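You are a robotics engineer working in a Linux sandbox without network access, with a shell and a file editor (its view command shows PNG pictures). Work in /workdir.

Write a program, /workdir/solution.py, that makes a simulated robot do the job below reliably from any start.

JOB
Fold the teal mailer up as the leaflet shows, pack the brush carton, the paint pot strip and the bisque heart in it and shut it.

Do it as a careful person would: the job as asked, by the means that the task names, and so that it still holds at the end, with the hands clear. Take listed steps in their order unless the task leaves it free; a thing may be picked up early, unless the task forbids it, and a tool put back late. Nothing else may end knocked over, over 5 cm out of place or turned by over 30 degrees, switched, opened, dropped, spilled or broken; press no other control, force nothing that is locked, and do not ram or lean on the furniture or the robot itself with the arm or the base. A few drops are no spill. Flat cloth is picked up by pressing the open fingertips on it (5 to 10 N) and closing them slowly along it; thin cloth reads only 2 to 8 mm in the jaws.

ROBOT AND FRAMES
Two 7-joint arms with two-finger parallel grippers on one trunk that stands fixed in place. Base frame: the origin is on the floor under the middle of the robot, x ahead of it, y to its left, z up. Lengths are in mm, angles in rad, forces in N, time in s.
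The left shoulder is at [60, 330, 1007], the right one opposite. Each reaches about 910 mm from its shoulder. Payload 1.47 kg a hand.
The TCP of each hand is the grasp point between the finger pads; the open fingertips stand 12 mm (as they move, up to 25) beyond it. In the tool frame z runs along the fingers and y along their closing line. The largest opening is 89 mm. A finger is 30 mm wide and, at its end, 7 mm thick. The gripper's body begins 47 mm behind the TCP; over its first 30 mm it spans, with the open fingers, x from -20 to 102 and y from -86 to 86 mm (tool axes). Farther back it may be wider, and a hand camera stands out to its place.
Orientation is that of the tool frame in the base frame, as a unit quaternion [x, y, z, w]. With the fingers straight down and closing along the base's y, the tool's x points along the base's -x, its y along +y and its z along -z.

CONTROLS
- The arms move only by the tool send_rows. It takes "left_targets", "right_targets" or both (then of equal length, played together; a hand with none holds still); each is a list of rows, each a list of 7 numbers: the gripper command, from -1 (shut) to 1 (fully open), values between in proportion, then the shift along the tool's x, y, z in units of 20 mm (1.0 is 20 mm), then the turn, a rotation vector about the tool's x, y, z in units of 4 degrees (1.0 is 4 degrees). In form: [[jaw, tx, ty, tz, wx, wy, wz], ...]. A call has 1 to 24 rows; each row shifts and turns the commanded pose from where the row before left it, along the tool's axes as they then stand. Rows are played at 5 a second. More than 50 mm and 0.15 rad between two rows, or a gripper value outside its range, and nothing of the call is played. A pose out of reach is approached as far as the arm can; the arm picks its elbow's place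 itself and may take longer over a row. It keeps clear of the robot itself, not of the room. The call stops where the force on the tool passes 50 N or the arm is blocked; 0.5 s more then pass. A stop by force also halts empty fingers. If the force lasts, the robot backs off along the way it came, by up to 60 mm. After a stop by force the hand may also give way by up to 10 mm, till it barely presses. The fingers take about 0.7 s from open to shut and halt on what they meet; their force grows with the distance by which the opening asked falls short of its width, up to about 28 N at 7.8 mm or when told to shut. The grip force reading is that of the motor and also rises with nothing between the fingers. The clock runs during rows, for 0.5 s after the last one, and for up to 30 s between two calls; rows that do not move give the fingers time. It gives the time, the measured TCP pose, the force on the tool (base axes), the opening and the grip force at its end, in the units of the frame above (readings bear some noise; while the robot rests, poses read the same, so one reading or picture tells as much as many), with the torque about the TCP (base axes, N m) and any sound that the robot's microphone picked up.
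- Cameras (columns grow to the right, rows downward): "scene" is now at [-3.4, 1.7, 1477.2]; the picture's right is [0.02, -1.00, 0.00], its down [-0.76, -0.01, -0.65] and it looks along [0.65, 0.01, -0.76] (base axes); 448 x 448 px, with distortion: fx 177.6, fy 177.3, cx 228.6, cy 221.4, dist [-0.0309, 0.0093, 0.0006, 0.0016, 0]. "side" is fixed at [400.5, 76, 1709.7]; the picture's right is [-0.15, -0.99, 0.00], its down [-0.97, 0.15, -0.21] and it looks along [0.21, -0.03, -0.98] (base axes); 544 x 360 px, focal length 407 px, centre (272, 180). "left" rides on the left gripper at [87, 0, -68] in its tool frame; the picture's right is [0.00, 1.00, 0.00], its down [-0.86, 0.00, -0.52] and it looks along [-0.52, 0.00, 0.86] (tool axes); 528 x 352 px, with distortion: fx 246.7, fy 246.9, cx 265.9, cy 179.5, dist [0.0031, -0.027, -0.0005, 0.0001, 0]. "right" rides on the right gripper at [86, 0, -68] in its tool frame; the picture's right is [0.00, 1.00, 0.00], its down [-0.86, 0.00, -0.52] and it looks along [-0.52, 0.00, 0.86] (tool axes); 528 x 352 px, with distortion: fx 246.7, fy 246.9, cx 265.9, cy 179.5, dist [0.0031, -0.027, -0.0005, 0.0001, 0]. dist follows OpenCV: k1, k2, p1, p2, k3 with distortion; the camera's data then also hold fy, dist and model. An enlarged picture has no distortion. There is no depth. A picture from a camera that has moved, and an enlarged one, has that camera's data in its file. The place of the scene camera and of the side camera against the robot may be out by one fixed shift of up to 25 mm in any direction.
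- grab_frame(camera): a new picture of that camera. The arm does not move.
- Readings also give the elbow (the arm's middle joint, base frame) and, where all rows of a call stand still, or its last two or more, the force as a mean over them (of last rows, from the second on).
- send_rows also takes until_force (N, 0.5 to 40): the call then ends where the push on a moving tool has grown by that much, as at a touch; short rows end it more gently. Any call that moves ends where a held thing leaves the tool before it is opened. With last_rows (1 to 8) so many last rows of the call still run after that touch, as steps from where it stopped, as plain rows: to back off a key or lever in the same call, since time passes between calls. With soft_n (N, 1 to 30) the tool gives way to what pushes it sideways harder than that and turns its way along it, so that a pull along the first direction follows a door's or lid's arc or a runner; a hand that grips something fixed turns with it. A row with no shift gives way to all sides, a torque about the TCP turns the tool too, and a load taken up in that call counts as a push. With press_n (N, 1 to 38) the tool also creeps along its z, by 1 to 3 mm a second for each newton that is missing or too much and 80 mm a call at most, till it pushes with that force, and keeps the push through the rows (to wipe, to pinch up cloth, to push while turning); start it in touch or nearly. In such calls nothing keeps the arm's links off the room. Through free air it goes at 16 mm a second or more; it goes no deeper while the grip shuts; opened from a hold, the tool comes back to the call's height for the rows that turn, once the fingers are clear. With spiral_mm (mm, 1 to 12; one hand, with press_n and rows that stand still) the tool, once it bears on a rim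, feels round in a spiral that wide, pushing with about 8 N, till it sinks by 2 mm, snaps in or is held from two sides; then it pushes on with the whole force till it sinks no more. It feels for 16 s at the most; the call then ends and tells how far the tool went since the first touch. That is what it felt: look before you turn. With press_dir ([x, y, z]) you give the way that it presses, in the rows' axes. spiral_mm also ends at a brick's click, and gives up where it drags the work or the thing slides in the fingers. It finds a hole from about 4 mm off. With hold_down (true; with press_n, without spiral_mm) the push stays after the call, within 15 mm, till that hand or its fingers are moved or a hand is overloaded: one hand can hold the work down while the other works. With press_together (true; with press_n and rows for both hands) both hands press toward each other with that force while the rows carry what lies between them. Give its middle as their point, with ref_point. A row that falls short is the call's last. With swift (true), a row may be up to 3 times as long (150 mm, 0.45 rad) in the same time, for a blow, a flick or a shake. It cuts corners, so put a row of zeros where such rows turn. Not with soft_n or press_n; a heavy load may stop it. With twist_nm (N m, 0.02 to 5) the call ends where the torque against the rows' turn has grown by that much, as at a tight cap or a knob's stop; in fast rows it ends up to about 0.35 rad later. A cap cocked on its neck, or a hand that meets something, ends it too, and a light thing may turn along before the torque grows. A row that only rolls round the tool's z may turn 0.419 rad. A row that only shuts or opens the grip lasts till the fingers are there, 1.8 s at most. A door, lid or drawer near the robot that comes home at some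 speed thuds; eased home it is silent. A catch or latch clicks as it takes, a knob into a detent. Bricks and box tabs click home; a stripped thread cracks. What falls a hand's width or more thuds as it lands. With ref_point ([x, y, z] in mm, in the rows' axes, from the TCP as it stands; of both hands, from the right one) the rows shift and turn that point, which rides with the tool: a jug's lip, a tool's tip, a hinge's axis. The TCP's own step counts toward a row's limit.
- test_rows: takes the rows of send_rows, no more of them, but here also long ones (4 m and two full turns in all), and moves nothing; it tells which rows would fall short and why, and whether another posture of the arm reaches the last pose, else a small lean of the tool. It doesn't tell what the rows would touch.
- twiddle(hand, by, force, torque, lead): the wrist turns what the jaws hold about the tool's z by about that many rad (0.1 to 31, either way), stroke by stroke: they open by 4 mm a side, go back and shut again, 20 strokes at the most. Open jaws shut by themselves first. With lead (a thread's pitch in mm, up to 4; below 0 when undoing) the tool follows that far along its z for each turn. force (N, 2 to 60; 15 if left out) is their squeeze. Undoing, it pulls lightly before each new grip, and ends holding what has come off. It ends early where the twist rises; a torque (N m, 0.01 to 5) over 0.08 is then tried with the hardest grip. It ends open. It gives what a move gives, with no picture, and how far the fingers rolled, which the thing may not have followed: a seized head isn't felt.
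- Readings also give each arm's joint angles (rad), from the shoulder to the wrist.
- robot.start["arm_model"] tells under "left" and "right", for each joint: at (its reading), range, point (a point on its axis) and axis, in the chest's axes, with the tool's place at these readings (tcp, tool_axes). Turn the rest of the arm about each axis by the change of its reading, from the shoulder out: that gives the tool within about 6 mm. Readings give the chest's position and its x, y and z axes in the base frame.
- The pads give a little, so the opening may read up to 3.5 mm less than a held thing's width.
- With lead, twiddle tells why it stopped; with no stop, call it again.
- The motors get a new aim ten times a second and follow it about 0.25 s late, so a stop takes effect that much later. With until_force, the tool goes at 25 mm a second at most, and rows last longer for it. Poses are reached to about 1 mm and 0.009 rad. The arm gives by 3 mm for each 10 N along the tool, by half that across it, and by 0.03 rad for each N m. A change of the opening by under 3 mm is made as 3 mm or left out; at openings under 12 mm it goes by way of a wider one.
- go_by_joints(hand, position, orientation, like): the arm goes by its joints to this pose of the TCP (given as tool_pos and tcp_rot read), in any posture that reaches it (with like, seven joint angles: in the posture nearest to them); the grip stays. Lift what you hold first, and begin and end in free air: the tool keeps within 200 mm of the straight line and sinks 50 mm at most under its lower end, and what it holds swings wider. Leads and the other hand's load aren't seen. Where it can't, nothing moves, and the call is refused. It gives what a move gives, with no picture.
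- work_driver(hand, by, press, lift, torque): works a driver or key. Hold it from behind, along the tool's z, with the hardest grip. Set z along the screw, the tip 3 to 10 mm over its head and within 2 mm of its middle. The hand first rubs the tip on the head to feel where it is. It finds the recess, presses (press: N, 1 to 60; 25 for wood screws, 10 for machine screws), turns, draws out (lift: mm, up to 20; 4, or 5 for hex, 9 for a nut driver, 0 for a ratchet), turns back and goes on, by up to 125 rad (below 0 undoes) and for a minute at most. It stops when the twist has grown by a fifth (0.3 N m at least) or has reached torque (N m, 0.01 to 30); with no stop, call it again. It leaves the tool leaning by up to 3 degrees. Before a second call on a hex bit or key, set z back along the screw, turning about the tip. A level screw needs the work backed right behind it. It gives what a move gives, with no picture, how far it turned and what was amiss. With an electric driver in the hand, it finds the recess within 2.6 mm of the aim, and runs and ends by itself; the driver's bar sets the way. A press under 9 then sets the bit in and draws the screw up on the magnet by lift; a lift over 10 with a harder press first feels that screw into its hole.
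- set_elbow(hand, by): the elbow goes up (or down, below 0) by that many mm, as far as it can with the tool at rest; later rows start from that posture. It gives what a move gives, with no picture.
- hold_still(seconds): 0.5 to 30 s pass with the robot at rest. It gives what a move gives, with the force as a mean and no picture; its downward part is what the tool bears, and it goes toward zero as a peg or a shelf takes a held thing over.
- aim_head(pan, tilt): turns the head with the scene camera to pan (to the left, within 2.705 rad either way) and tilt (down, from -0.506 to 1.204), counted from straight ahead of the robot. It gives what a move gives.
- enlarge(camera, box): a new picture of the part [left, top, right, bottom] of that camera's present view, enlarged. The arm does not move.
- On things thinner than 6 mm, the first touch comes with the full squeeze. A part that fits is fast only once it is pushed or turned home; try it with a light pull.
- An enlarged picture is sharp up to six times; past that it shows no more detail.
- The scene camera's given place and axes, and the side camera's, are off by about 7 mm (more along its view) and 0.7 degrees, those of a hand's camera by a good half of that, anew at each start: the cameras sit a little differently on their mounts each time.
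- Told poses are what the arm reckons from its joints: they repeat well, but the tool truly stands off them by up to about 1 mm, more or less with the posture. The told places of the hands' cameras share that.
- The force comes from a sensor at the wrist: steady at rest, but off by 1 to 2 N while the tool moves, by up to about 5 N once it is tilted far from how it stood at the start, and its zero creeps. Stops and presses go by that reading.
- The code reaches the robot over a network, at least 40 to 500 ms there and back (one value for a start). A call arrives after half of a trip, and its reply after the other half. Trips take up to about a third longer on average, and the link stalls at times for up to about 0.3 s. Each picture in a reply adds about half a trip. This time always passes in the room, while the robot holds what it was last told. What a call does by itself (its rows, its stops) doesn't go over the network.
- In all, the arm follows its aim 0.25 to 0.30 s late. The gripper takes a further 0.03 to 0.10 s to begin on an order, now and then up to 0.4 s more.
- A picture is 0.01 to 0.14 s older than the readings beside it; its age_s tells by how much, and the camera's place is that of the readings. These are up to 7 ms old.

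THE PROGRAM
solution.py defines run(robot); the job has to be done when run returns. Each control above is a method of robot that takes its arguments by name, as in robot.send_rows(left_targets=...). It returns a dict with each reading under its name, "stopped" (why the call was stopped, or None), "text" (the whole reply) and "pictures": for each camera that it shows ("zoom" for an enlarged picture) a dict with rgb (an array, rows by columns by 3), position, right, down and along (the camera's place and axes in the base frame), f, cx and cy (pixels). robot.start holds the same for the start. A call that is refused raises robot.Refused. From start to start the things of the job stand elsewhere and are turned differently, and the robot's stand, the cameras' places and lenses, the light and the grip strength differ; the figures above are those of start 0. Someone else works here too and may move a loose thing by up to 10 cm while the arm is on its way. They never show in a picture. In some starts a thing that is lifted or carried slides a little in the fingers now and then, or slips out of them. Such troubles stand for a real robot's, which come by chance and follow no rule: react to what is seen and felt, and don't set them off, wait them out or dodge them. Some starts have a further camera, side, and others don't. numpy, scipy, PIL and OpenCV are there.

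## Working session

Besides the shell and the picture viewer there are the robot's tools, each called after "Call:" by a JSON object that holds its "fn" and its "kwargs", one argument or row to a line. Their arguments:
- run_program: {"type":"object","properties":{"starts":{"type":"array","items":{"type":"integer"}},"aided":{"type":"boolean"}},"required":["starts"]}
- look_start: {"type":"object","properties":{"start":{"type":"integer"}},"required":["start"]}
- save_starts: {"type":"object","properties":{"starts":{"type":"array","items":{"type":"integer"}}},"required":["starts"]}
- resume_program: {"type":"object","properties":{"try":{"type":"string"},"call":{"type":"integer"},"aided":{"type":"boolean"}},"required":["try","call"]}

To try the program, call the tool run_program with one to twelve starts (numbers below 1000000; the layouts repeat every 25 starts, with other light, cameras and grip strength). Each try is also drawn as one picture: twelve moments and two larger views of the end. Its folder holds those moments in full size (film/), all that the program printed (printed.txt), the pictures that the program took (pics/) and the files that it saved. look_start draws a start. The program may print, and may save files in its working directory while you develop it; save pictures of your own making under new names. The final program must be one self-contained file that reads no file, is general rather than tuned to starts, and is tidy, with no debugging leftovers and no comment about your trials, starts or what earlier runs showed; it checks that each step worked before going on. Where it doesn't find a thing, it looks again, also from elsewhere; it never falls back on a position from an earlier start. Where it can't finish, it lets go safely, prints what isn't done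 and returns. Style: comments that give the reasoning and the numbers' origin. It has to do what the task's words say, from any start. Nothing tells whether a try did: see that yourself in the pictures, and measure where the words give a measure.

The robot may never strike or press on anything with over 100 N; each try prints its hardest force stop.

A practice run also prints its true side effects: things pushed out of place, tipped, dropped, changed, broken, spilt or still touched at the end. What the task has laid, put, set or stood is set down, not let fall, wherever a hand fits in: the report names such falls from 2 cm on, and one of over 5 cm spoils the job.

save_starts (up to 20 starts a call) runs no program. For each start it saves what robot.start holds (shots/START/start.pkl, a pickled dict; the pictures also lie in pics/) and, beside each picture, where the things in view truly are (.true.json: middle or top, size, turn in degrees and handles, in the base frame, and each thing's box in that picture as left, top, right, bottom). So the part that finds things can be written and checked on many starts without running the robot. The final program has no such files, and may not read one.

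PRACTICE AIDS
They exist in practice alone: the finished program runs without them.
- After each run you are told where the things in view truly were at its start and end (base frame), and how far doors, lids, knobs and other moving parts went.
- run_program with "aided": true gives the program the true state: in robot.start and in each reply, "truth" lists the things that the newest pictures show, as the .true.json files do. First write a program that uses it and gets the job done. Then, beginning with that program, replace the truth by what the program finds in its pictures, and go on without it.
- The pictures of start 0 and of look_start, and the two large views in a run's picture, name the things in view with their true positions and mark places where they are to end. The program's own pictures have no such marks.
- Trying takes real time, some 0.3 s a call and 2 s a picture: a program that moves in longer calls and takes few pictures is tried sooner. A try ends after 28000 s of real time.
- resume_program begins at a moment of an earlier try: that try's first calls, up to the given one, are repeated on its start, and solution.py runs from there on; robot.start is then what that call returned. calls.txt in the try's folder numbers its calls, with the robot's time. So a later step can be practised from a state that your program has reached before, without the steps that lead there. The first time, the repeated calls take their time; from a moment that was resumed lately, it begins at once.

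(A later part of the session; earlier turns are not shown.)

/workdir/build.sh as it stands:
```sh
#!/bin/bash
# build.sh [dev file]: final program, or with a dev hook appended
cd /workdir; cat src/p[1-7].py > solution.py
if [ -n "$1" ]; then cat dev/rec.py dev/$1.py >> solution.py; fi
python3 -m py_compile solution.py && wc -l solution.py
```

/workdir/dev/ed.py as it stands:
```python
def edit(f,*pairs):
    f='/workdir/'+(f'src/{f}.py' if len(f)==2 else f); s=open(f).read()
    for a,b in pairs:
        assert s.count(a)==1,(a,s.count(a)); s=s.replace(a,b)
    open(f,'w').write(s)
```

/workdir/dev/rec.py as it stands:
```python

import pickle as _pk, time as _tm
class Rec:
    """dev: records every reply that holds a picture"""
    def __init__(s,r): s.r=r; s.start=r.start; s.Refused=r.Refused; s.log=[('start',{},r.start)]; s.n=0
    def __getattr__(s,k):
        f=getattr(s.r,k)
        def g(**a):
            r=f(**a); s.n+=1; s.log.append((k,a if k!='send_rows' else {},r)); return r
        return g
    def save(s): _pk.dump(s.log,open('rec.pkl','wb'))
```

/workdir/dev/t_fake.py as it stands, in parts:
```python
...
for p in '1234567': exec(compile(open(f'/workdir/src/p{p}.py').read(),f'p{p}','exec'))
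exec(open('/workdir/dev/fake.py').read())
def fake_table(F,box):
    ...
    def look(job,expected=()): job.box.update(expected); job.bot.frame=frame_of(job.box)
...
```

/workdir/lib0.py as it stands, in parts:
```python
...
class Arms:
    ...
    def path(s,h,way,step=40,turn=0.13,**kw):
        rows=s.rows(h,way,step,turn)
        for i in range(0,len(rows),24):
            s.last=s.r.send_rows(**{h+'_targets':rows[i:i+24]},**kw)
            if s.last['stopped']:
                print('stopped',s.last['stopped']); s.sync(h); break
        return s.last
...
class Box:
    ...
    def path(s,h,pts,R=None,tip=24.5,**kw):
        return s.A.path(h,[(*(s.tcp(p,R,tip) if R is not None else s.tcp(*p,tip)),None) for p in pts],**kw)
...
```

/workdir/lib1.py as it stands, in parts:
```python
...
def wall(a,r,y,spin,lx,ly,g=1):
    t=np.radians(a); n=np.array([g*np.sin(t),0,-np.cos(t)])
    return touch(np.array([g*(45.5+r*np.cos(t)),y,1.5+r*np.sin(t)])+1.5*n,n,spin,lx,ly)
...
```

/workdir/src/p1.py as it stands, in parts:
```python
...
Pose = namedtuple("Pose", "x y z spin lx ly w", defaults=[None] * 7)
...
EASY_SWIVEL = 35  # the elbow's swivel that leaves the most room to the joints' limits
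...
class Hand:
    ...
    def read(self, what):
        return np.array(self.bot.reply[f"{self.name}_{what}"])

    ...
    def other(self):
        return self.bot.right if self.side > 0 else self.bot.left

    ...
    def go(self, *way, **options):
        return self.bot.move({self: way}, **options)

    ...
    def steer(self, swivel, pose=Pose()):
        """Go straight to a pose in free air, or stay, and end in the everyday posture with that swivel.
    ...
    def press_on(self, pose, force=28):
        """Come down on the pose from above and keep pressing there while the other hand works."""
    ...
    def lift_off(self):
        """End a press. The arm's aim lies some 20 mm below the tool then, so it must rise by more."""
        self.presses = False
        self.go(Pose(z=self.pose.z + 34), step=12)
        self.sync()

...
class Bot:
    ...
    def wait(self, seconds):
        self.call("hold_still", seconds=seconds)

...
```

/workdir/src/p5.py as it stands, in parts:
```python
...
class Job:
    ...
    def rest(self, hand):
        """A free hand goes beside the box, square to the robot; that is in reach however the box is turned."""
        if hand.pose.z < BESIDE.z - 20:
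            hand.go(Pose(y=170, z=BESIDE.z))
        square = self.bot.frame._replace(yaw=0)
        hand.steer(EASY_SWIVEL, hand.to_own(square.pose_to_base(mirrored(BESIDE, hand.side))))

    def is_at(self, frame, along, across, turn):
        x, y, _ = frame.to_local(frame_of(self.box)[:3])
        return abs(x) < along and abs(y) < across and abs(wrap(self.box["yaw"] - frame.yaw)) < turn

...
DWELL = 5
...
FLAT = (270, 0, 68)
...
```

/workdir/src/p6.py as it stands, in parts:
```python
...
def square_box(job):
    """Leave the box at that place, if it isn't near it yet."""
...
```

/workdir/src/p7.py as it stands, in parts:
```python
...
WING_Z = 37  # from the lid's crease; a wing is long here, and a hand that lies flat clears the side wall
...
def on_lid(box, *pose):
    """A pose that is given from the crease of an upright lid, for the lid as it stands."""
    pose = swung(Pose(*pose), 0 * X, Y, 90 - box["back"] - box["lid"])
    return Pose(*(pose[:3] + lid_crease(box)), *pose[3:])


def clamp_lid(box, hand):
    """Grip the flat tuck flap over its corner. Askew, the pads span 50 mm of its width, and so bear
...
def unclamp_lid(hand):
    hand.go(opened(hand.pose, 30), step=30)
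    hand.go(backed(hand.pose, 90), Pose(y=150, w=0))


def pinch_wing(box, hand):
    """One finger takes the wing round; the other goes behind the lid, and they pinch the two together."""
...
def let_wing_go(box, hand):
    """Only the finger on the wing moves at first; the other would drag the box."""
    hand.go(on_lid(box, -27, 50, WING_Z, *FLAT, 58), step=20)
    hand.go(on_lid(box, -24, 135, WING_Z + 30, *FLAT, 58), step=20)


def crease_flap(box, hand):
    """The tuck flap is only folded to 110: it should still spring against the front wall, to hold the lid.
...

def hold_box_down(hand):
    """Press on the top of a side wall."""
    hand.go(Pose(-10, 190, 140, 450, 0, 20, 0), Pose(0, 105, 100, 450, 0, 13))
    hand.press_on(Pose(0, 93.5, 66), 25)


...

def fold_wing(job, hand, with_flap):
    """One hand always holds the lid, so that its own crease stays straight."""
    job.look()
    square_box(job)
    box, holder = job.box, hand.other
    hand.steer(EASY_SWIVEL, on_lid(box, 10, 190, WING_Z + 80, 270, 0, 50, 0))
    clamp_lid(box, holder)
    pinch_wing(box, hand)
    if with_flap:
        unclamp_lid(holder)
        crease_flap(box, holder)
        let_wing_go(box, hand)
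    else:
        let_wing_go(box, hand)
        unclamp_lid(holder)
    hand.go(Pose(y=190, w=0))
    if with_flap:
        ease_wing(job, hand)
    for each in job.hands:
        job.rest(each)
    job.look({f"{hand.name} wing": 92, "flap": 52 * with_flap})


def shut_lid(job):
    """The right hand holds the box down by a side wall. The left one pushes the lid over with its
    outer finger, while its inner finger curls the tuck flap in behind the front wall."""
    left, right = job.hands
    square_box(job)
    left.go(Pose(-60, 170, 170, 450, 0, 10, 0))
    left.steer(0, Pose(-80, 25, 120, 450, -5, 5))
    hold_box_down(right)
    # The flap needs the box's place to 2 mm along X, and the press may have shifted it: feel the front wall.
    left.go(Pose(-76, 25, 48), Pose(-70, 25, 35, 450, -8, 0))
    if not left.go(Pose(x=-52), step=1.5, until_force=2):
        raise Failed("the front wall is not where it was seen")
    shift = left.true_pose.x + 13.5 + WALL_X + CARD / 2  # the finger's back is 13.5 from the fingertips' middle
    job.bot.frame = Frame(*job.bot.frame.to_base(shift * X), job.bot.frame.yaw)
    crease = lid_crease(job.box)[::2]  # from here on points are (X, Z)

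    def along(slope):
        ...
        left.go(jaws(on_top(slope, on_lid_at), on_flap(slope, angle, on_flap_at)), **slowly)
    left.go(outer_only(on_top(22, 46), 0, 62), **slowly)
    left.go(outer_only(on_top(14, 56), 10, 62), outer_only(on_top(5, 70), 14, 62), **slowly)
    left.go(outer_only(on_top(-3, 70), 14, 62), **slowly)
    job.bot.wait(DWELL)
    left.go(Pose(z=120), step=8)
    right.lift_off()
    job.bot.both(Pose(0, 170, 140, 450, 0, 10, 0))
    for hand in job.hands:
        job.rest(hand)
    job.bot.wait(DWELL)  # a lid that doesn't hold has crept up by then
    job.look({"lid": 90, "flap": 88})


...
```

```bash
cd /workdir && export OMP_NUM_THREADS=1 OPENBLAS_NUM_THREADS=1; python3 - <<'E'
import sys; sys.path.insert(0,'/workdir/dev')
from ed import edit
s=open('src/p7.py').read()
a=s.index('def hold_box_down(hand):'); b=s.index('def shut_lid(job):')
new='''def fold_wing(job, hand, with_flap):
    """One hand always holds the lid, so that its own crease stays straight."""
    job.look()
    square_box(job)
    box, holder = job.box, hand.other
    hand.steer(EASY_SWIVEL, on_lid(box, 10, 190, WING_Z + 80, 270, 0, 50, 0))
    clamp_lid(box, holder)
    pinch_wing(box, hand)
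    if with_flap:
        unclamp_lid(holder)
        crease_flap(box, holder)
        let_wing_go(box, hand)
    else:
        let_wing_go(box, hand)
        unclamp_lid(holder)
    job.look_from_rest({f"{hand.name} wing": 102, "flap": 52} if with_flap else {f"{hand.name} wing": 92})


def hold_box_down(hand):
    """Press on the top of a side wall."""
    hand.go(Pose(-10, 190, 140, 450, 0, 20, 0), Pose(0, 105, 100, 450, 0, 13))
    hand.press_on(Pose(0, 93.5, 66), 25)


def ease_wing(job, hand):
    """A wing that was pinched for long leans inwards. From under the tuck flap, a finger bends it back."""
    outside, before = Pose(-60, 150, 150, 360, -30, 20, 0), Pose(-50, 35, 145, 360, -45, 0)
    hold_box_down(hand.other)
    hand.go(outside, before, Pose(15, 35, 100))
    hand.go(Pose(y=76), step=8)
    job.bot.wait(0.5)
    hand.go(Pose(y=35), step=15)
    hand.go(before, outside)
    hand.other.lift_off()
    hand.other.go(Pose(y=170, z=140))
    job.look_from_rest({f"{hand.name} wing": 92})


'''
s=s[:a]+new+s[b:]
open('src/p7.py','w').write(s)
edit('p7',('''    hand.go(on_lid(box, -24, 135, WING_Z + 30, *FLAT, 58), step=20)
''','''    hand.go(on_lid(box, -24, 135, WING_Z + 30, *FLAT, 58), Pose(y=165, ly=50, w=0), step=20)
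'''),
('''    square_box(job)
    left.go(Pose(-60, 170, 170''','''    square_box(job)
    if job.box["right wing"] > 97 and job.box["lid"] < 15:
        ease_wing(job, right)
    left.go(Pose(-60, 170, 170'''),
('''    for hand in job.hands:
        job.rest(hand)
    job.bot.wait(DWELL)  # a lid that doesn't hold has crept up by then
    job.look({"lid": 90, "flap": 88})
''','''    job.bot.wait(DWELL)  # a lid that doesn't hold has crept up by then
    job.look_from_rest({"lid": 90, "flap": 88})
'''))
edit('p5',('''    def is_at(self, frame''','''    def look_from_rest(self, expected):
        for hand in self.hands:
            self.rest(hand)
        self.look(expected)

    def is_at(self, frame'''))
E
(TO=400 python3 dev/t_fake.py 3 10 16 22 5 > /tmp/f1.txt 2>&1 &) ; TO=400 python3 dev/t_fake.py 0 2 21 18 2>&1; sleep 1; cat /tmp/f1.txt
```

```text
0 E480.0 yc98.0 t=758 cpu=15 carton:r90/0>(76,-290) strip:l90/12>(340,214) carton:r90/12>box strip:l90/12>box heart:r0/12>box 
      
2 E480.0 yc98.0 t=782 cpu=18 strip:l270/-12>(340,214) heart:r0/0>(52,-266) carton:r180/-12>(76,-122) carton:l90/12>box strip:l90/12>box heart:r0/12>box 
      fetch:191 l:J7=0.19 | fetch:192 l:J7=0.19 | fetch:207 l:J7=0.20 | fetch:212 l:J7=0.20 | fetch:216 l:J7=0.19
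21 E430.0 yc48.0 t=771 cpu=15 strip:l90/-12>(366,240) carton:r270/-24>(126,-120) carton:r90/12>box strip:l270/12>box heart:r0/12>box 
      take_box:316 r:NEAR=267 | fold_side_wall:430 r:NEAR=262 | fold_side_wall:431 r:NEAR=256 | fetch:206 r:ARMPOST=23 | fetch:207 r:ARMPOST=13 | fetch:212 r:ARMPOST=13 | fetch:216 r:ARMPOST=20 | fetch:217 r:ITEMbi=11
18 E430.0 yc-52.0 t=811 cpu=106 strip:l0/-12>(366,268) carton:r90/12>box strip:l0/-12>(294,268) strip:l90/12>box heart:r0/12>box 
      take_box:316 r:NEAR=267 | fold_side_wall:430 r:NEAR=260 | fold_side_wall:431 r:NEAR=254 | fold_side_wall:433 r:NEAR=269
3 E430.0 yc148.0 t=748 cpu=14 strip:l270/-12>(366,212) carton:r270/12>box strip:l90/12>box heart:r315/24>(126,-124) heart:l0/12>box 
      lift_front_wall:275 l:J7=0.19 | take_box:317 r:NOPOSTURE=-5 | fetch:191 l:J7=0.16 | fetch:192 l:J7=0.16 | fetch:216 l:J7=0.20 | fetch:217 l:J7=0.19 | shut_lid:126 l:NOPOSTURE=0
10 E430.0 yc-2.0 t=752 cpu=13 strip:l0/-12>(54,-262) carton:r270/12>box strip:r90/12>box heart:r0/12>box 
      drag_by_notches:154 l:J7=0.15 | drag_by_notches:156 l:J7=0.18 | take_box:316 r:NEAR=267 | fold_side_wall:430 r:NEAR=260 | fold_side_wall:431 r:NEAR=254 | fold_side_wall:433 r:NEAR=269
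16 E430.0 yc148.0 t=787 cpu=14 heart:r0/0>(78,-292) carton:r180/24>(126,-124) carton:l270/12>box strip:l0/0>(126,236) strip:l270/12>box heart:r0/12>box 
      lift_front_wall:275 l:J7=0.19 | take_box:317 r:NOPOSTURE=-5 | look_in_box:298 r:J4straight=0.63 | shut_lid:126 l:NOPOSTURE=0
22 E430.0 yc148.0 t=770 cpu=14 strip:l90/-12>(366,212) carton:r270/12>box strip:l270/12>box heart:r270/12>box 
      drag_by_pressing:179 r:J7=0.08 | drag_by_pressing:181 r:J7=0.08 | drag_by_pressing:182 r:J7=0.10 | lift_front_wall:275 l:J7=0.19 | take_box:317 r:NOPOSTURE=-5 | fetch:191 l:J7=0.16 | fetch:192 l:J7=0.16 | fetch:217 l:J7=0.19 | look_in_box:298 r:J4straight=0.63 | shut_lid:126 l:NOPOSTURE=0
5 E430.0 yc-2.0 t=751 cpu=14 strip:l90/-12>(366,218) carton:r90/12>box strip:l270/12>box heart:r180/12>box 
      take_box:316 r:NEAR=267 | fold_side_wall:430 r:NEAR=260 | fold_side_wall:431 r:NEAR=254 | fold_side_wall:433 r:NEAR=269
```

```bash
cd /workdir && ./build.sh watch
```

```text
2069 solution.py
```

Call:
{"fn": "run_program", "kwargs": {
  "starts": [2,3,22,5,8,21],
  "aided": true
}}

```text
start 2: the program ran to its end; ended at 1411 s after 826 calls; force stops 0; side effects: none; picture: runs/052_start2/film.png
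truly, at the start (base frame, mm): teal mailer middle [592.0, 64.0, 751.0], turned -75.0 degrees; brush carton middle [790.0, -256.0, 758.0], turned -161.0 degrees; teal mailer inside top [596.0, 65.0, 753.0], turned -75.0 degrees; paint pot strip middle [741.0, 358.0, 758.0], turned 46.0 degrees; bisque heart middle [547.0, -150.0, 758.0], turned 60.0 degrees; teal mailer right front ear middle [548.0, -51.0, 751.0], turned to -0.0 degrees (shut 90.0, open 0.0); teal mailer left front ear middle [496.0, 141.0, 751.0], turned to -0.0 degrees (shut 90.0, open 0.0); drying fan plug middle [565.0, -372.0, 865.0], turned 0.0 degrees; teal mailer front wall middle [521.0, 45.0, 751.0], turned to 0.0 degrees (shut 90.0, open 0.0); teal mailer right wall top middle [630.0, -74.0, 751.0], turned to -0.0 degrees (shut 90.0, open 0.0); teal mailer right inner wall middle [638.0, -104.0, 751.0], turned to -0.0 degrees (shut 90.0, open 0.0); teal mailer right outer wall middle [621.0, -44.0, 751.0], turned to -0.0 degrees (shut 90.0, open 0.0); teal mailer left wall top middle [554.0, 203.0, 751.0], turned to -0.0 degrees (shut 90.0, open 0.0); teal mailer left outer wall middle [563.0, 173.0, 751.0], turned to -0.0 degrees (shut 90.0, open 0.0); teal mailer left inner wall middle [546.0, 233.0, 751.0], turned to -0.0 degrees (shut 90.0, open 0.0); teal mailer left back ear middle [636.0, 179.0, 751.0], turned to 0.0 degrees (shut 90.0, open 0.0)
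truly, at the end (base frame, mm): teal mailer middle [592.0, 166.0, 751.0], turned -87.0 degrees; brush carton middle [582.0, 165.0, 761.0], turned 92.0 degrees; teal mailer inside top [596.0, 166.0, 753.0], turned -87.0 degrees; paint pot strip middle [616.0, 166.0, 761.0], turned 92.0 degrees; bisque heart middle [597.0, 166.0, 777.0], turned -177.0 degrees; teal mailer left wall top middle [588.0, 246.0, 808.0], turned to 91.3 degrees (shut 90.0, open 0.0); teal mailer right wall top middle [595.0, 86.0, 808.0], turned to 91.8 degrees (shut 90.0, open 0.0); teal mailer left outer wall middle [588.0, 249.0, 780.0], turned to 89.5 degrees (shut 90.0, open 0.0); teal mailer right outer wall middle [596.0, 83.0, 780.0], turned to 89.5 degrees (shut 90.0, open 0.0); teal mailer left front ear middle [562.0, 245.0, 779.0], turned to 89.4 degrees (shut 90.0, open 0.0); teal mailer right front ear middle [569.0, 85.0, 779.0], turned to 89.3 degrees (shut 90.0, open 0.0); teal mailer left inner wall middle [588.0, 242.0, 781.0], turned to 88.0 degrees (shut 90.0, open 0.0); teal mailer left back ear middle [613.0, 247.0, 778.0], turned to 89.4 degrees (shut 90.0, open 0.0); teal mailer left lid wing middle [590.0, 236.0, 786.0], turned to 95.0 degrees (shut 90.0, open 0.0); teal mailer right inner wall middle [595.0, 90.0, 781.0], turned to 87.5 degrees (shut 90.0, open 0.0); teal mailer right lid wing middle [597.0, 94.0, 786.0], turned to 89.1 degrees (shut 90.0, open 0.0)
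truly, parts that move: teal mailer right front ear turns from 90 (shut) to 0 (open) degrees: -0 at the start, -5 to 166.2 on the way, 89.3 at the end; teal mailer left front ear turns from 90 (shut) to 0 (open) degrees: -0 at the start, -5 to 166.6 on the way, 89.4 at the end; teal mailer front wall turns from 90 (shut) to 0 (open) degrees: 0 at the start, -2.2 to 137.2 on the way, 89.2 at the end; teal mailer right wall top turns from 90 (shut) to 0 (open) degrees: -0 at the start, -0 to 91.8 on the way, 91.8 at the end; teal mailer right inner wall turns from 90 (shut) to 0 (open) degrees: -0 at the start, -0 to 110.2 on the way, 87.5 at the end; teal mailer right outer wall turns from 90 (shut) to 0 (open) degrees: -0 at the start, -0 to 90.6 on the way, 89.5 at the end; teal mailer left wall top turns from 90 (shut) to 0 (open) degrees: -0 at the start, -0 to 99.1 on the way, 91.3 at the end; teal mailer left outer wall turns from 90 (shut) to 0 (open) degrees: -0 at the start, -0 to 90.7 on the way, 89.5 at the end
  starting over, as the bisque heart is not in the jaws; they read 36.5 mm
The mailer is folded, packed and shut.

start 3: the program ran to its end; ended at 972 s after 592 calls; force stops 0; side effects: none; picture: runs/052_start3/film.png
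truly, at the start (base frame, mm): teal mailer middle [505.0, 60.0, 751.0], turned -92.0 degrees; brush carton middle [744.0, -162.0, 758.0], turned -123.0 degrees; teal mailer inside top [509.0, 60.0, 753.0], turned -92.0 degrees; paint pot strip middle [551.0, 357.0, 758.0], turned 63.0 degrees; bisque heart middle [542.0, -198.0, 758.0], turned 140.0 degrees; drying fan plug middle [515.0, -322.0, 865.0], turned 0.0 degrees; teal mailer right inner wall middle [498.0, -115.0, 751.0], turned to -0.0 degrees (shut 90.0, open 0.0); teal mailer right wall top middle [499.0, -84.0, 751.0], turned to -0.0 degrees (shut 90.0, open 0.0); teal mailer left front ear middle [436.0, 162.0, 751.0], turned to -0.0 degrees (shut 90.0, open 0.0); teal mailer right front ear middle [429.0, -36.0, 751.0], turned to -0.0 degrees (shut 90.0, open 0.0); teal mailer right outer wall middle [501.0, -52.0, 751.0], turned to -0.0 degrees (shut 90.0, open 0.0); teal mailer left wall top middle [510.0, 204.0, 751.0], turned to -0.0 degrees (shut 90.0, open 0.0); teal mailer left inner wall middle [512.0, 235.0, 751.0], turned to -0.0 degrees (shut 90.0, open 0.0); teal mailer left outer wall middle [509.0, 172.0, 751.0], turned to -0.0 degrees (shut 90.0, open 0.0); teal mailer right back ear middle [573.0, -42.0, 751.0], turned to 0.0 degrees (shut 90.0, open 0.0); teal mailer front wall middle [431.0, 63.0, 751.0], turned to -0.0 degrees (shut 90.0, open 0.0)
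truly, at the end (base frame, mm): teal mailer middle [586.0, 217.0, 751.0], turned -91.0 degrees; brush carton middle [573.0, 217.0, 761.0], turned -91.0 degrees; teal mailer inside top [590.0, 217.0, 753.0], turned -91.0 degrees; paint pot strip middle [605.0, 216.0, 761.0], turned 91.0 degrees; bisque heart middle [593.0, 218.0, 777.0], turned -90.0 degrees; teal mailer left wall top middle [587.0, 298.0, 808.0], turned to 90.6 degrees (shut 90.0, open 0.0); teal mailer right wall top middle [585.0, 137.0, 808.0], turned to 94.1 degrees (shut 90.0, open 0.0); teal mailer left outer wall middle [587.0, 301.0, 780.0], turned to 89.5 degrees (shut 90.0, open 0.0); teal mailer left front ear middle [561.0, 298.0, 779.0], turned to 89.4 degrees (shut 90.0, open 0.0); teal mailer right outer wall middle [585.0, 134.0, 780.0], turned to 89.5 degrees (shut 90.0, open 0.0); teal mailer left inner wall middle [587.0, 294.0, 781.0], turned to 88.7 degrees (shut 90.0, open 0.0); teal mailer left lid wing middle [589.0, 288.0, 786.0], turned to 93.8 degrees (shut 90.0, open 0.0); teal mailer right front ear middle [559.0, 138.0, 779.0], turned to 89.4 degrees (shut 90.0, open 0.0); teal mailer left back ear middle [612.0, 297.0, 778.0], turned to 89.4 degrees (shut 90.0, open 0.0); teal mailer right inner wall middle [585.0, 141.0, 780.0], turned to 85.2 degrees (shut 90.0, open 0.0); teal mailer right lid wing middle [587.0, 145.0, 786.0], turned to 89.0 degrees (shut 90.0, open 0.0)
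truly, parts that move: teal mailer right inner wall turns from 90 (shut) to 0 (open) degrees: -0 at the start, -0 to 109.8 on the way, 85.2 at the end; teal mailer right wall top turns from 90 (shut) to 0 (open) degrees: -0 at the start, -0 to 94.1 on the way, 94.1 at the end; teal mailer left front ear turns from 90 (shut) to 0 (open) degrees: -0 at the start, -4.6 to 165.3 on the way, 89.4 at the end; teal mailer right front ear turns from 90 (shut) to 0 (open) degrees: -0 at the start, -4.6 to 165.5 on the way, 89.4 at the end; teal mailer right outer wall turns from 90 (shut) to 0 (open) degrees: -0 at the start, -0 to 90.6 on the way, 89.5 at the end; teal mailer left wall top turns from 90 (shut) to 0 (open) degrees: -0 at the start, -0 to 98.7 on the way, 90.6 at the end; teal mailer left inner wall turns from 90 (shut) to 0 (open) degrees: -0 at the start, -0 to 108.3 on the way, 88.7 at the end; teal mailer left outer wall turns from 90 (shut) to 0 (open) degrees: -0 at the start, -1.5 to 90.6 on the way, 89.5 at the end
The mailer is folded, packed and shut.

start 22: the program ran to its end; ended at 1148 s after 619 calls; force stops 0; side effects: none; picture: runs/052_start22/film.png
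truly, at the start (base frame, mm): teal mailer middle [601.0, 207.0, 751.0], turned 156.0 degrees; brush carton middle [721.0, -85.0, 758.0], turned -24.0 degrees; teal mailer inside top [600.0, 203.0, 753.0], turned 156.0 degrees; paint pot strip middle [568.0, 405.0, 758.0], turned -124.0 degrees; bisque heart middle [538.0, -160.0, 758.0], turned 169.0 degrees; teal mailer right inner wall middle [441.0, 278.0, 751.0], turned to -0.0 degrees (shut 90.0, open 0.0); teal mailer tuck flap middle [514.0, 10.0, 751.0], turned to -0.0 degrees (shut 90.0, open 0.0); teal mailer right wall top middle [470.0, 265.0, 751.0], turned to -0.0 degrees (shut 90.0, open 0.0); teal mailer right outer wall middle [499.0, 252.0, 751.0], turned to -0.0 degrees (shut 90.0, open 0.0); drying fan plug middle [515.0, -322.0, 865.0], turned 0.0 degrees; teal mailer right front ear middle [540.0, 313.0, 751.0], turned to -0.0 degrees (shut 90.0, open 0.0); teal mailer right back ear middle [481.0, 181.0, 751.0], turned to 0.0 degrees (shut 90.0, open 0.0); teal mailer lid middle [542.0, 73.0, 751.0], turned to -0.0 degrees (shut 90.0, open 0.0); teal mailer left lid wing middle [627.0, 36.0, 751.0], turned to 0.0 degrees (shut 90.0, open 0.0); teal mailer right lid wing middle [458.0, 111.0, 751.0], turned to 0.0 degrees (shut 90.0, open 0.0); teal mailer front wall middle [631.0, 274.0, 751.0], turned to 0.0 degrees (shut 90.0, open 0.0)
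truly, at the end (base frame, mm): teal mailer middle [578.0, 222.0, 751.0], turned -90.0 degrees; brush carton middle [565.0, 223.0, 761.0], turned -91.0 degrees; teal mailer inside top [582.0, 222.0, 753.0], turned -90.0 degrees; paint pot strip middle [600.0, 223.0, 761.0], turned 90.0 degrees; bisque heart middle [584.0, 223.0, 777.0], turned -89.0 degrees; teal mailer left wall top middle [577.0, 302.0, 809.0], turned to 89.5 degrees (shut 90.0, open 0.0); teal mailer right wall top middle [578.0, 142.0, 808.0], turned to 92.2 degrees (shut 90.0, open 0.0); teal mailer left outer wall middle [577.0, 305.0, 780.0], turned to 89.5 degrees (shut 90.0, open 0.0); teal mailer left front ear middle [551.0, 302.0, 779.0], turned to 89.4 degrees (shut 90.0, open 0.0); teal mailer right outer wall middle [578.0, 138.0, 780.0], turned to 89.5 degrees (shut 90.0, open 0.0); teal mailer left inner wall middle [577.0, 298.0, 781.0], turned to 89.7 degrees (shut 90.0, open 0.0); teal mailer right front ear middle [552.0, 142.0, 779.0], turned to 89.4 degrees (shut 90.0, open 0.0); teal mailer left lid wing middle [579.0, 293.0, 786.0], turned to 93.9 degrees (shut 90.0, open 0.0); teal mailer left back ear middle [603.0, 302.0, 778.0], turned to 89.4 degrees (shut 90.0, open 0.0); teal mailer right inner wall middle [578.0, 145.0, 781.0], turned to 87.1 degrees (shut 90.0, open 0.0); teal mailer right lid wing middle [580.0, 150.0, 786.0], turned to 89.1 degrees (shut 90.0, open 0.0)
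truly, parts that move: teal mailer right inner wall turns from 90 (shut) to 0 (open) degrees: -0 at the start, -0 to 110.6 on the way, 87.1 at the end; teal mailer tuck flap turns from 90 (shut) to 0 (open) degrees: -0 at the start, -1.5 to 118.5 on the way, 88 at the end; teal mailer right wall top turns from 90 (shut) to 0 (open) degrees: -0 at the start, -0 to 92.2 on the way, 92.2 at the end; teal mailer right outer wall turns from 90 (shut) to 0 (open) degrees: -0 at the start, -0 to 90.6 on the way, 89.5 at the end; teal mailer right front ear turns from 90 (shut) to 0 (open) degrees: -0 at the start, -4.2 to 163.8 on the way, 89.4 at the end; teal mailer right back ear turns from 90 (shut) to 0 (open) degrees: 0 at the start, -23.6 to 172 on the way, 89.4 at the end; teal mailer lid turns from 90 (shut) to 0 (open) degrees: -0 at the start, -15.5 to 91.5 on the way, 91.5 at the end; teal mailer left lid wing turns from 90 (shut) to 0 (open) degrees: 0 at the start, 0 to 172 on the way, 93.9 at the end
The mailer is folded, packed and shut.

start 5: the program ran to its end; ended at 1237 s after 732 calls; force stops 0; side effects: none; picture: runs/052_start5/film.png
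truly, at the start (base frame, mm): teal mailer middle [504.0, -98.0, 751.0], turned -97.0 degrees; brush carton middle [707.0, -281.0, 758.0], turned -156.0 degrees; teal mailer inside top [508.0, -99.0, 753.0], turned -97.0 degrees; paint pot strip middle [625.0, 92.0, 758.0], turned 0.0 degrees; bisque heart middle [604.0, -335.0, 758.0], turned -160.0 degrees; drying fan plug middle [515.0, -472.0, 865.0], turned 0.0 degrees; teal mailer left inner wall middle [527.0, 75.0, 751.0], turned to -0.0 degrees (shut 90.0, open 0.0); teal mailer left wall top middle [523.0, 45.0, 751.0], turned to -0.0 degrees (shut 90.0, open 0.0); teal mailer left front ear middle [446.0, 10.0, 751.0], turned to -0.0 degrees (shut 90.0, open 0.0); teal mailer left outer wall middle [519.0, 13.0, 751.0], turned to -0.0 degrees (shut 90.0, open 0.0); teal mailer left back ear middle [589.0, -9.0, 751.0], turned to 0.0 degrees (shut 90.0, open 0.0); teal mailer right inner wall middle [482.0, -271.0, 751.0], turned to -0.0 degrees (shut 90.0, open 0.0); teal mailer front wall middle [431.0, -88.0, 751.0], turned to -0.0 degrees (shut 90.0, open 0.0); teal mailer right wall top middle [486.0, -241.0, 751.0], turned to -0.0 degrees (shut 90.0, open 0.0); teal mailer right front ear middle [420.0, -187.0, 751.0], turned to -0.0 degrees (shut 90.0, open 0.0); teal mailer right outer wall middle [490.0, -209.0, 751.0], turned to -0.0 degrees (shut 90.0, open 0.0)
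truly, at the end (base frame, mm): teal mailer middle [566.0, 89.0, 751.0], turned -88.0 degrees; brush carton middle [551.0, 89.0, 761.0], turned -88.0 degrees; teal mailer inside top [570.0, 89.0, 753.0], turned -88.0 degrees; paint pot strip middle [591.0, 88.0, 761.0], turned -89.0 degrees; bisque heart middle [570.0, 88.0, 777.0], turned 1.0 degrees; teal mailer left wall top middle [564.0, 169.0, 809.0], turned to 90.1 degrees (shut 90.0, open 0.0); teal mailer right wall top middle [569.0, 8.0, 808.0], turned to 92.6 degrees (shut 90.0, open 0.0); teal mailer left outer wall middle [564.0, 172.0, 780.0], turned to 89.5 degrees (shut 90.0, open 0.0); teal mailer right outer wall middle [569.0, 5.0, 780.0], turned to 89.5 degrees (shut 90.0, open 0.0); teal mailer left front ear middle [537.0, 168.0, 779.0], turned to 89.3 degrees (shut 90.0, open 0.0); teal mailer left inner wall middle [564.0, 165.0, 781.0], turned to 89.1 degrees (shut 90.0, open 0.0); teal mailer right front ear middle [542.0, 8.0, 779.0], turned to 89.4 degrees (shut 90.0, open 0.0); teal mailer left lid wing middle [566.0, 159.0, 786.0], turned to 95.4 degrees (shut 90.0, open 0.0); teal mailer left back ear middle [589.0, 170.0, 778.0], turned to 89.4 degrees (shut 90.0, open 0.0); teal mailer right inner wall middle [568.0, 12.0, 781.0], turned to 86.7 degrees (shut 90.0, open 0.0); teal mailer right lid wing middle [570.0, 16.0, 786.0], turned to 89.1 degrees (shut 90.0, open 0.0)
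truly, parts that move: teal mailer left inner wall turns from 90 (shut) to 0 (open) degrees: -0 at the start, -0 to 109.2 on the way, 89.1 at the end; teal mailer left wall top turns from 90 (shut) to 0 (open) degrees: -0 at the start, -0 to 99.1 on the way, 90.1 at the end; teal mailer left front ear turns from 90 (shut) to 0 (open) degrees: -0 at the start, -6.2 to 156.6 on the way, 89.3 at the end; teal mailer left outer wall turns from 90 (shut) to 0 (open) degrees: -0 at the start, -2.3 to 90.5 on the way, 89.5 at the end; teal mailer left back ear turns from 90 (shut) to 0 (open) degrees: 0 at the start, -27.9 to 172 on the way, 89.4 at the end; teal mailer right inner wall turns from 90 (shut) to 0 (open) degrees: -0 at the start, -0 to 109.1 on the way, 86.7 at the end; teal mailer front wall turns from 90 (shut) to 0 (open) degrees: -0 at the start, -1.7 to 137.8 on the way, 89.2 at the end; teal mailer right wall top turns from 90 (shut) to 0 (open) degrees: -0 at the start, -0 to 92.8 on the way, 92.6 at the end
  starting over, as the blank doesn't come to the table's edge
The mailer is folded, packed and shut.

start 8: the program ran to its end; ended at 1057 s after 636 calls; force stops 0; side effects: none; picture: runs/052_start8/film.png
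truly, at the start (base frame, mm): teal mailer middle [538.0, -20.0, 751.0], turned -105.0 degrees; brush carton middle [749.0, -222.0, 758.0], turned 16.0 degrees; teal mailer inside top [542.0, -21.0, 753.0], turned -105.0 degrees; paint pot strip middle [508.0, 271.0, 758.0], turned -48.0 degrees; bisque heart middle [582.0, -317.0, 758.0], turned 61.0 degrees; teal mailer left front ear middle [493.0, 95.0, 751.0], turned to -0.0 degrees (shut 90.0, open 0.0); teal mailer left wall top middle [574.0, 119.0, 751.0], turned to -0.0 degrees (shut 90.0, open 0.0); teal mailer left inner wall middle [582.0, 149.0, 751.0], turned to -0.0 degrees (shut 90.0, open 0.0); teal mailer left outer wall middle [566.0, 89.0, 751.0], turned to -0.0 degrees (shut 90.0, open 0.0); teal mailer right inner wall middle [494.0, -189.0, 751.0], turned to -0.0 degrees (shut 90.0, open 0.0); teal mailer right wall top middle [502.0, -159.0, 751.0], turned to -0.0 degrees (shut 90.0, open 0.0); teal mailer right front ear middle [443.0, -98.0, 751.0], turned to -0.0 degrees (shut 90.0, open 0.0); teal mailer front wall middle [467.0, -1.0, 751.0], turned to 0.0 degrees (shut 90.0, open 0.0); teal mailer right outer wall middle [510.0, -128.0, 751.0], turned to -0.0 degrees (shut 90.0, open 0.0); teal mailer right back ear middle [583.0, -134.0, 751.0], turned to 0.0 degrees (shut 90.0, open 0.0); teal mailer left back ear middle [633.0, 58.0, 751.0], turned to 0.0 degrees (shut 90.0, open 0.0)
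truly, at the end (base frame, mm): teal mailer middle [575.0, 91.0, 751.0], turned -90.0 degrees; brush carton middle [562.0, 89.0, 761.0], turned -90.0 degrees; teal mailer inside top [579.0, 91.0, 753.0], turned -90.0 degrees; paint pot strip middle [598.0, 90.0, 761.0], turned -89.0 degrees; bisque heart middle [582.0, 91.0, 777.0], turned -180.0 degrees; teal mailer left wall top middle [575.0, 171.0, 809.0], turned to 89.9 degrees (shut 90.0, open 0.0); teal mailer right wall top middle [575.0, 10.0, 808.0], turned to 92.5 degrees (shut 90.0, open 0.0); teal mailer left outer wall middle [575.0, 174.0, 780.0], turned to 89.5 degrees (shut 90.0, open 0.0); teal mailer right outer wall middle [575.0, 7.0, 780.0], turned to 89.5 degrees (shut 90.0, open 0.0); teal mailer left front ear middle [548.0, 171.0, 779.0], turned to 89.5 degrees (shut 90.0, open 0.0); teal mailer left inner wall middle [575.0, 167.0, 781.0], turned to 89.3 degrees (shut 90.0, open 0.0); teal mailer right front ear middle [549.0, 10.0, 779.0], turned to 89.4 degrees (shut 90.0, open 0.0); teal mailer left lid wing middle [576.0, 162.0, 786.0], turned to 93.0 degrees (shut 90.0, open 0.0); teal mailer right inner wall middle [575.0, 14.0, 781.0], turned to 86.8 degrees (shut 90.0, open 0.0); teal mailer right lid wing middle [577.0, 18.0, 786.0], turned to 89.1 degrees (shut 90.0, open 0.0); teal mailer left back ear middle [600.0, 171.0, 778.0], turned to 89.4 degrees (shut 90.0, open 0.0)
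truly, parts that move: teal mailer left front ear turns from 90 (shut) to 0 (open) degrees: -0 at the start, -6.2 to 168.8 on the way, 89.5 at the end; teal mailer left wall top turns from 90 (shut) to 0 (open) degrees: -0 at the start, -0 to 98.9 on the way, 89.9 at the end; teal mailer left inner wall turns from 90 (shut) to 0 (open) degrees: -0 at the start, -0 to 110 on the way, 89.3 at the end; teal mailer left outer wall turns from 90 (shut) to 0 (open) degrees: -0 at the start, -2.7 to 90.6 on the way, 89.5 at the end; teal mailer right inner wall turns from 90 (shut) to 0 (open) degrees: -0 at the start, -0 to 109.8 on the way, 86.8 at the end; teal mailer right wall top turns from 90 (shut) to 0 (open) degrees: -0 at the start, -0 to 93.4 on the way, 92.5 at the end; teal mailer right front ear turns from 90 (shut) to 0 (open) degrees: -0 at the start, -6.2 to 168.7 on the way, 89.4 at the end; teal mailer front wall turns from 90 (shut) to 0 (open) degrees: 0 at the start, -2.2 to 137.7 on the way, 89.2 at the end
The mailer is folded, packed and shut.

start 21: the program ran to its end; ended at 1041 s after 599 calls; force stops 0; side effects: none; picture: runs/052_start21/film.png
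truly, at the start (base frame, mm): teal mailer middle [578.0, 17.0, 751.0], turned -121.0 degrees; brush carton middle [776.0, -261.0, 758.0], turned 115.0 degrees; teal mailer inside top [581.0, 15.0, 753.0], turned -121.0 degrees; paint pot strip middle [766.0, 278.0, 758.0], turned -118.0 degrees; bisque heart middle [581.0, -175.0, 758.0], turned 150.0 degrees; drying fan plug middle [515.0, -422.0, 865.0], turned 0.0 degrees; teal mailer left front ear middle [568.0, 140.0, 751.0], turned to -0.0 degrees (shut 90.0, open 0.0); teal mailer front wall middle [515.0, 55.0, 751.0], turned to 0.0 degrees (shut 90.0, open 0.0); teal mailer right inner wall middle [487.0, -132.0, 751.0], turned to -0.0 degrees (shut 90.0, open 0.0); teal mailer right front ear middle [464.0, -30.0, 751.0], turned to -0.0 degrees (shut 90.0, open 0.0); teal mailer right wall top middle [503.0, -106.0, 751.0], turned to -0.0 degrees (shut 90.0, open 0.0); teal mailer left outer wall middle [636.0, 113.0, 751.0], turned to -0.0 degrees (shut 90.0, open 0.0); teal mailer left wall top middle [653.0, 140.0, 751.0], turned to -0.0 degrees (shut 90.0, open 0.0); teal mailer right outer wall middle [520.0, -79.0, 751.0], turned to -0.0 degrees (shut 90.0, open 0.0); teal mailer left inner wall middle [669.0, 166.0, 751.0], turned to -0.0 degrees (shut 90.0, open 0.0); teal mailer right back ear middle [588.0, -106.0, 751.0], turned to 0.0 degrees (shut 90.0, open 0.0)
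truly, at the end (base frame, mm): teal mailer middle [577.0, 122.0, 751.0], turned -91.0 degrees; brush carton middle [566.0, 122.0, 761.0], turned 89.0 degrees; teal mailer inside top [581.0, 122.0, 753.0], turned -91.0 degrees; paint pot strip middle [599.0, 120.0, 761.0], turned -91.0 degrees; bisque heart middle [584.0, 122.0, 777.0], turned 179.0 degrees; teal mailer left wall top middle [578.0, 202.0, 808.0], turned to 92.0 degrees (shut 90.0, open 0.0); teal mailer right wall top middle [576.0, 42.0, 809.0], turned to 89.5 degrees (shut 90.0, open 0.0); teal mailer left outer wall middle [578.0, 205.0, 780.0], turned to 89.5 degrees (shut 90.0, open 0.0); teal mailer right outer wall middle [576.0, 38.0, 780.0], turned to 89.5 degrees (shut 90.0, open 0.0); teal mailer left front ear middle [552.0, 202.0, 779.0], turned to 89.4 degrees (shut 90.0, open 0.0); teal mailer left inner wall middle [578.0, 198.0, 781.0], turned to 87.3 degrees (shut 90.0, open 0.0); teal mailer right front ear middle [550.0, 42.0, 779.0], turned to 89.3 degrees (shut 90.0, open 0.0); teal mailer left lid wing middle [580.0, 192.0, 786.0], turned to 95.3 degrees (shut 90.0, open 0.0); teal mailer right inner wall middle [576.0, 45.0, 781.0], turned to 89.8 degrees (shut 90.0, open 0.0); teal mailer right lid wing middle [578.0, 49.0, 786.0], turned to 89.1 degrees (shut 90.0, open 0.0); teal mailer left back ear middle [604.0, 202.0, 778.0], turned to 89.4 degrees (shut 90.0, open 0.0)
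truly, parts that move: teal mailer left front ear turns from 90 (shut) to 0 (open) degrees: -0 at the start, -6.8 to 167.9 on the way, 89.4 at the end; teal mailer front wall turns from 90 (shut) to 0 (open) degrees: 0 at the start, -1.9 to 138.1 on the way, 89.2 at the end; teal mailer right inner wall turns from 90 (shut) to 0 (open) degrees: -0 at the start, -0 to 109.2 on the way, 89.8 at the end; teal mailer right front ear turns from 90 (shut) to 0 (open) degrees: -0 at the start, -6.8 to 169 on the way, 89.3 at the end; teal mailer right wall top turns from 90 (shut) to 0 (open) degrees: -0 at the start, -0 to 92.7 on the way, 89.5 at the end; teal mailer left outer wall turns from 90 (shut) to 0 (open) degrees: -0 at the start, -0.3 to 90.6 on the way, 89.5 at the end; teal mailer left wall top turns from 90 (shut) to 0 (open) degrees: -0 at the start, -0 to 98.4 on the way, 92 at the end; teal mailer right outer wall turns from 90 (shut) to 0 (open) degrees: -0 at the start, -0.1 to 90.6 on the way, 89.5 at the end
The mailer is folded, packed and shut.
```

```bash
cd /workdir && mkdir -p keep && cp -r src keep/src_052; sh() { sed -E 's/ (l|r)(fe|be|w|t|i)=[-0-9\/]+//g' $1 | cut -c1-200; }; sh runs/052_start2/log.txt | sed -n '/pack the brush/,$p'; echo; sh runs/052_start5/log.txt | sed -n '1,/fold the back wall/p'
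```

```text
pack the brush carton
    [547 t=912] (590,159,-0.0) err(0.1,-1.6,1.0) F=90/90 B=88/89 mf ([0.27], 0.3)
    [560 t=929] (591,160,-0.3) err(0.9,-1.4,0.7) F=90 B=89 mf ([0.43], 0.8)
    [560] fetch brush carton right Grip(turn=0, lean=-24) move_on_table [556.0, -24.0, 750.0, 0.0] z 36
    [584 t=968] (591,160,-0.2) err(0.9,-1.5,0.8) F=90 B=90 mf ([0.56], 0.7)
    [587 t=968] (591,160,-0.2) err(1.0,-1.5,0.8) F=90 B=90 mf ([0.57], 0.7)
    [587] fetch brush carton left Grip(turn=270, lean=12) put_in_box [565.0, -0.0, 750.0, -90.0] z 33
    [600 t=994] (591,160,-0.7) err(1.2,-0.9,0.3) F=89/90 B=90/89 mf ([0.33], 0.9)
pack the paint pot strip
    [614 t=1018] (592,160,-0.1) err(0.5,-1.5,0.9) F=90 B=90 mf ([0.78], 0.8)
    [614] fetch paint pot strip left Grip(turn=90, lean=12) put_in_box [567.0, 320.0, 750.0, 90.0] z 33
    [626 t=1040] (591,160,0.0) err(0.0,-1.4,1.0) F=91/90 B=90/89 mf ([0.77], 0.6)
pack the bisque heart
    [640 t=1065] (594,159,0.8) err(0.6,-1.5,0.8) F=91 B=90 mf ([0.91], 0.8)
    [640] fetch bisque heart right Grip(turn=0, lean=12) put_in_box [571.0, -2.0, 750.0, 181.0] z 33
  starting over, as the bisque heart is not in the jaws; they read 36.5 mm
    [655 t=1090] (594,159,0.8) err(0.5,-1.4,0.8) F=90 B=90 mf ([0.85], 0.4)
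    [674 t=1131] (594,159,0.8) err(0.6,-1.3,0.8) F=90 B=90 mf ([0.87], 0.7)
    [674] fetch bisque heart right Grip(turn=0, lean=12) put_in_box [571.0, -2.0, 750.0, 181.0] z 33
    [687 t=1155] (593,158,0.6) err(-0.3,-1.5,0.6) F=91/90 B=90/89 mf ([0.91], 0.6)
fold the left wing in
    [701 t=1179] (594,159,0.8) err(0.6,-1.4,0.8) F=90 B=90 mf ([0.87], 0.8)
    [726 t=1215] (592,160,1.8) err(0.3,-1.1,0.8) F=91 B=92 lwg=97/95 mf ([1.17], 1.1)
fold the right wing and the tuck flap in
    [729 t=1215] (593,160,1.8) err(0.5,-1.2,0.8) F=90 B=92 L=-7 lwg=97/95 mf ([1.19], 0.3)
    [763 t=1276] (590,165,2.8) err(0.2,-1.4,0.8) F=91 B=92 T=53 lwg=97/95 rwg=107/104 mf ([1.0], 1.0)
shut the lid
    [785 t=1320] (592,164,3.0) err(-0.3,-1.8,1.0) F=91 B=92 T=53 lwg=97/95 rwg=88/84 mf ([1.53], 0.5)
    [826 t=1409] (592,165,3.3) err(-0.5,-1.1,0.3) F=89 B=93 L=90 T=90 lwg=97/95 rwg=88/89 mf ([0.45], 0.7)
The mailer is folded, packed and shut.

find the mailer and the things
    [21 t=36] (503,-99,-7.2) err(-1.9,-1.3,-0.2) mf [0.24, 0.36, 0.02]
    table 749.7 429 318 -384 {'brush': [706.0, -281.0, 24.0], 'paint': [622.0, 90.0, 1.0], 'bisqu': [603.0, -335.0, -159.0]}
make room for the work
    [21] fetch paint pot strip left Grip(turn=90, lean=-12) move_on_table [796.0, 216.0, 750.0, -90.0] z 33
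lift the back wall
    [46 t=95] (503,-99,-7.3) err(-1.6,-1.0,-0.3) mf ([0.26], 2.2)
    [55 t=107] (504,-99,-7.3) err(-1.1,-0.7,-0.3) mf ([0.64], 1.8)
    [67 t=134] (486,57,5.6) err(-0.9,-1.2,0.6) mf ([0.54], 2.3)
    [74 t=142] (486,57,5.6) err(-0.7,-1.1,0.6) mf ([0.81], 1.9)
    [84 t=156] (484,74,2.6) err(-1.0,-1.3,0.6) mf ([0.58], 1.5)
    [90 t=161] (484,74,2.5) err(-0.8,-0.8,0.5) mf ([0.76], 2.9)
    [100 t=176] (484,74,2.2) err(-1.4,-1.5,0.2) mf ([0.56], 2.9)
    [106 t=183] (484,75,2.2) err(-1.2,-1.3,0.2) mf ([0.81], 2.6)
    [116 t=196] (484,75,2.3) err(-1.3,-1.1,0.3) mf ([0.56], 2.0)
    [122 t=202] (484,75,2.2) err(-1.2,-0.7,0.2) mf ([0.81], 2.1)
    [132 t=215] (484,75,2.1) err(-1.2,-1.5,0.1) mf ([0.56], 1.9)
    [138 t=221] (484,76,2.1) err(-1.1,-1.2,0.1) mf ([0.78], 2.9)
    [148 t=235] (484,75,2.0) err(-1.6,-1.5,0.0) mf ([0.61], 3.0)
    [154 t=243] (484,76,2.0) err(-1.6,-0.9,-0.0) mf ([0.76], 2.9)
    [164 t=257] (484,76,2.0) err(-0.9,-1.2,-0.0) mf ([0.61], 2.2)
    [170 t=263] (484,76,2.0) err(-0.7,-0.9,-0.0) mf ([0.82], 2.8)
    [180 t=277] (483,76,1.9) err(-1.6,-1.6,-0.1) mf ([0.6], 2.9)
    [186 t=284] (484,77,1.8) err(-1.4,-1.0,-0.2) mf ([0.75], 2.5)
    [196 t=298] (484,77,1.9) err(-1.2,-1.1,-0.1) mf ([0.63], 2.0)
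    [202 t=304] (484,77,1.9) err(-1.1,-0.8,-0.1) mf ([0.78], 2.5)
    [212 t=317] (484,77,1.7) err(-1.0,-1.1,0.7) mf ([0.58], 1.8)
  starting over, as the blank doesn't come to the table's edge
    [222 t=337] (485,76,1.7) err(-0.3,-1.8,0.7) mf ([0.34], 1.8)
    [247 t=388] (472,72,-1.6) err(-3.1,-1.9,0.4) B=70/70 mf ([1.93], 1.6)
fold the back wall up
```

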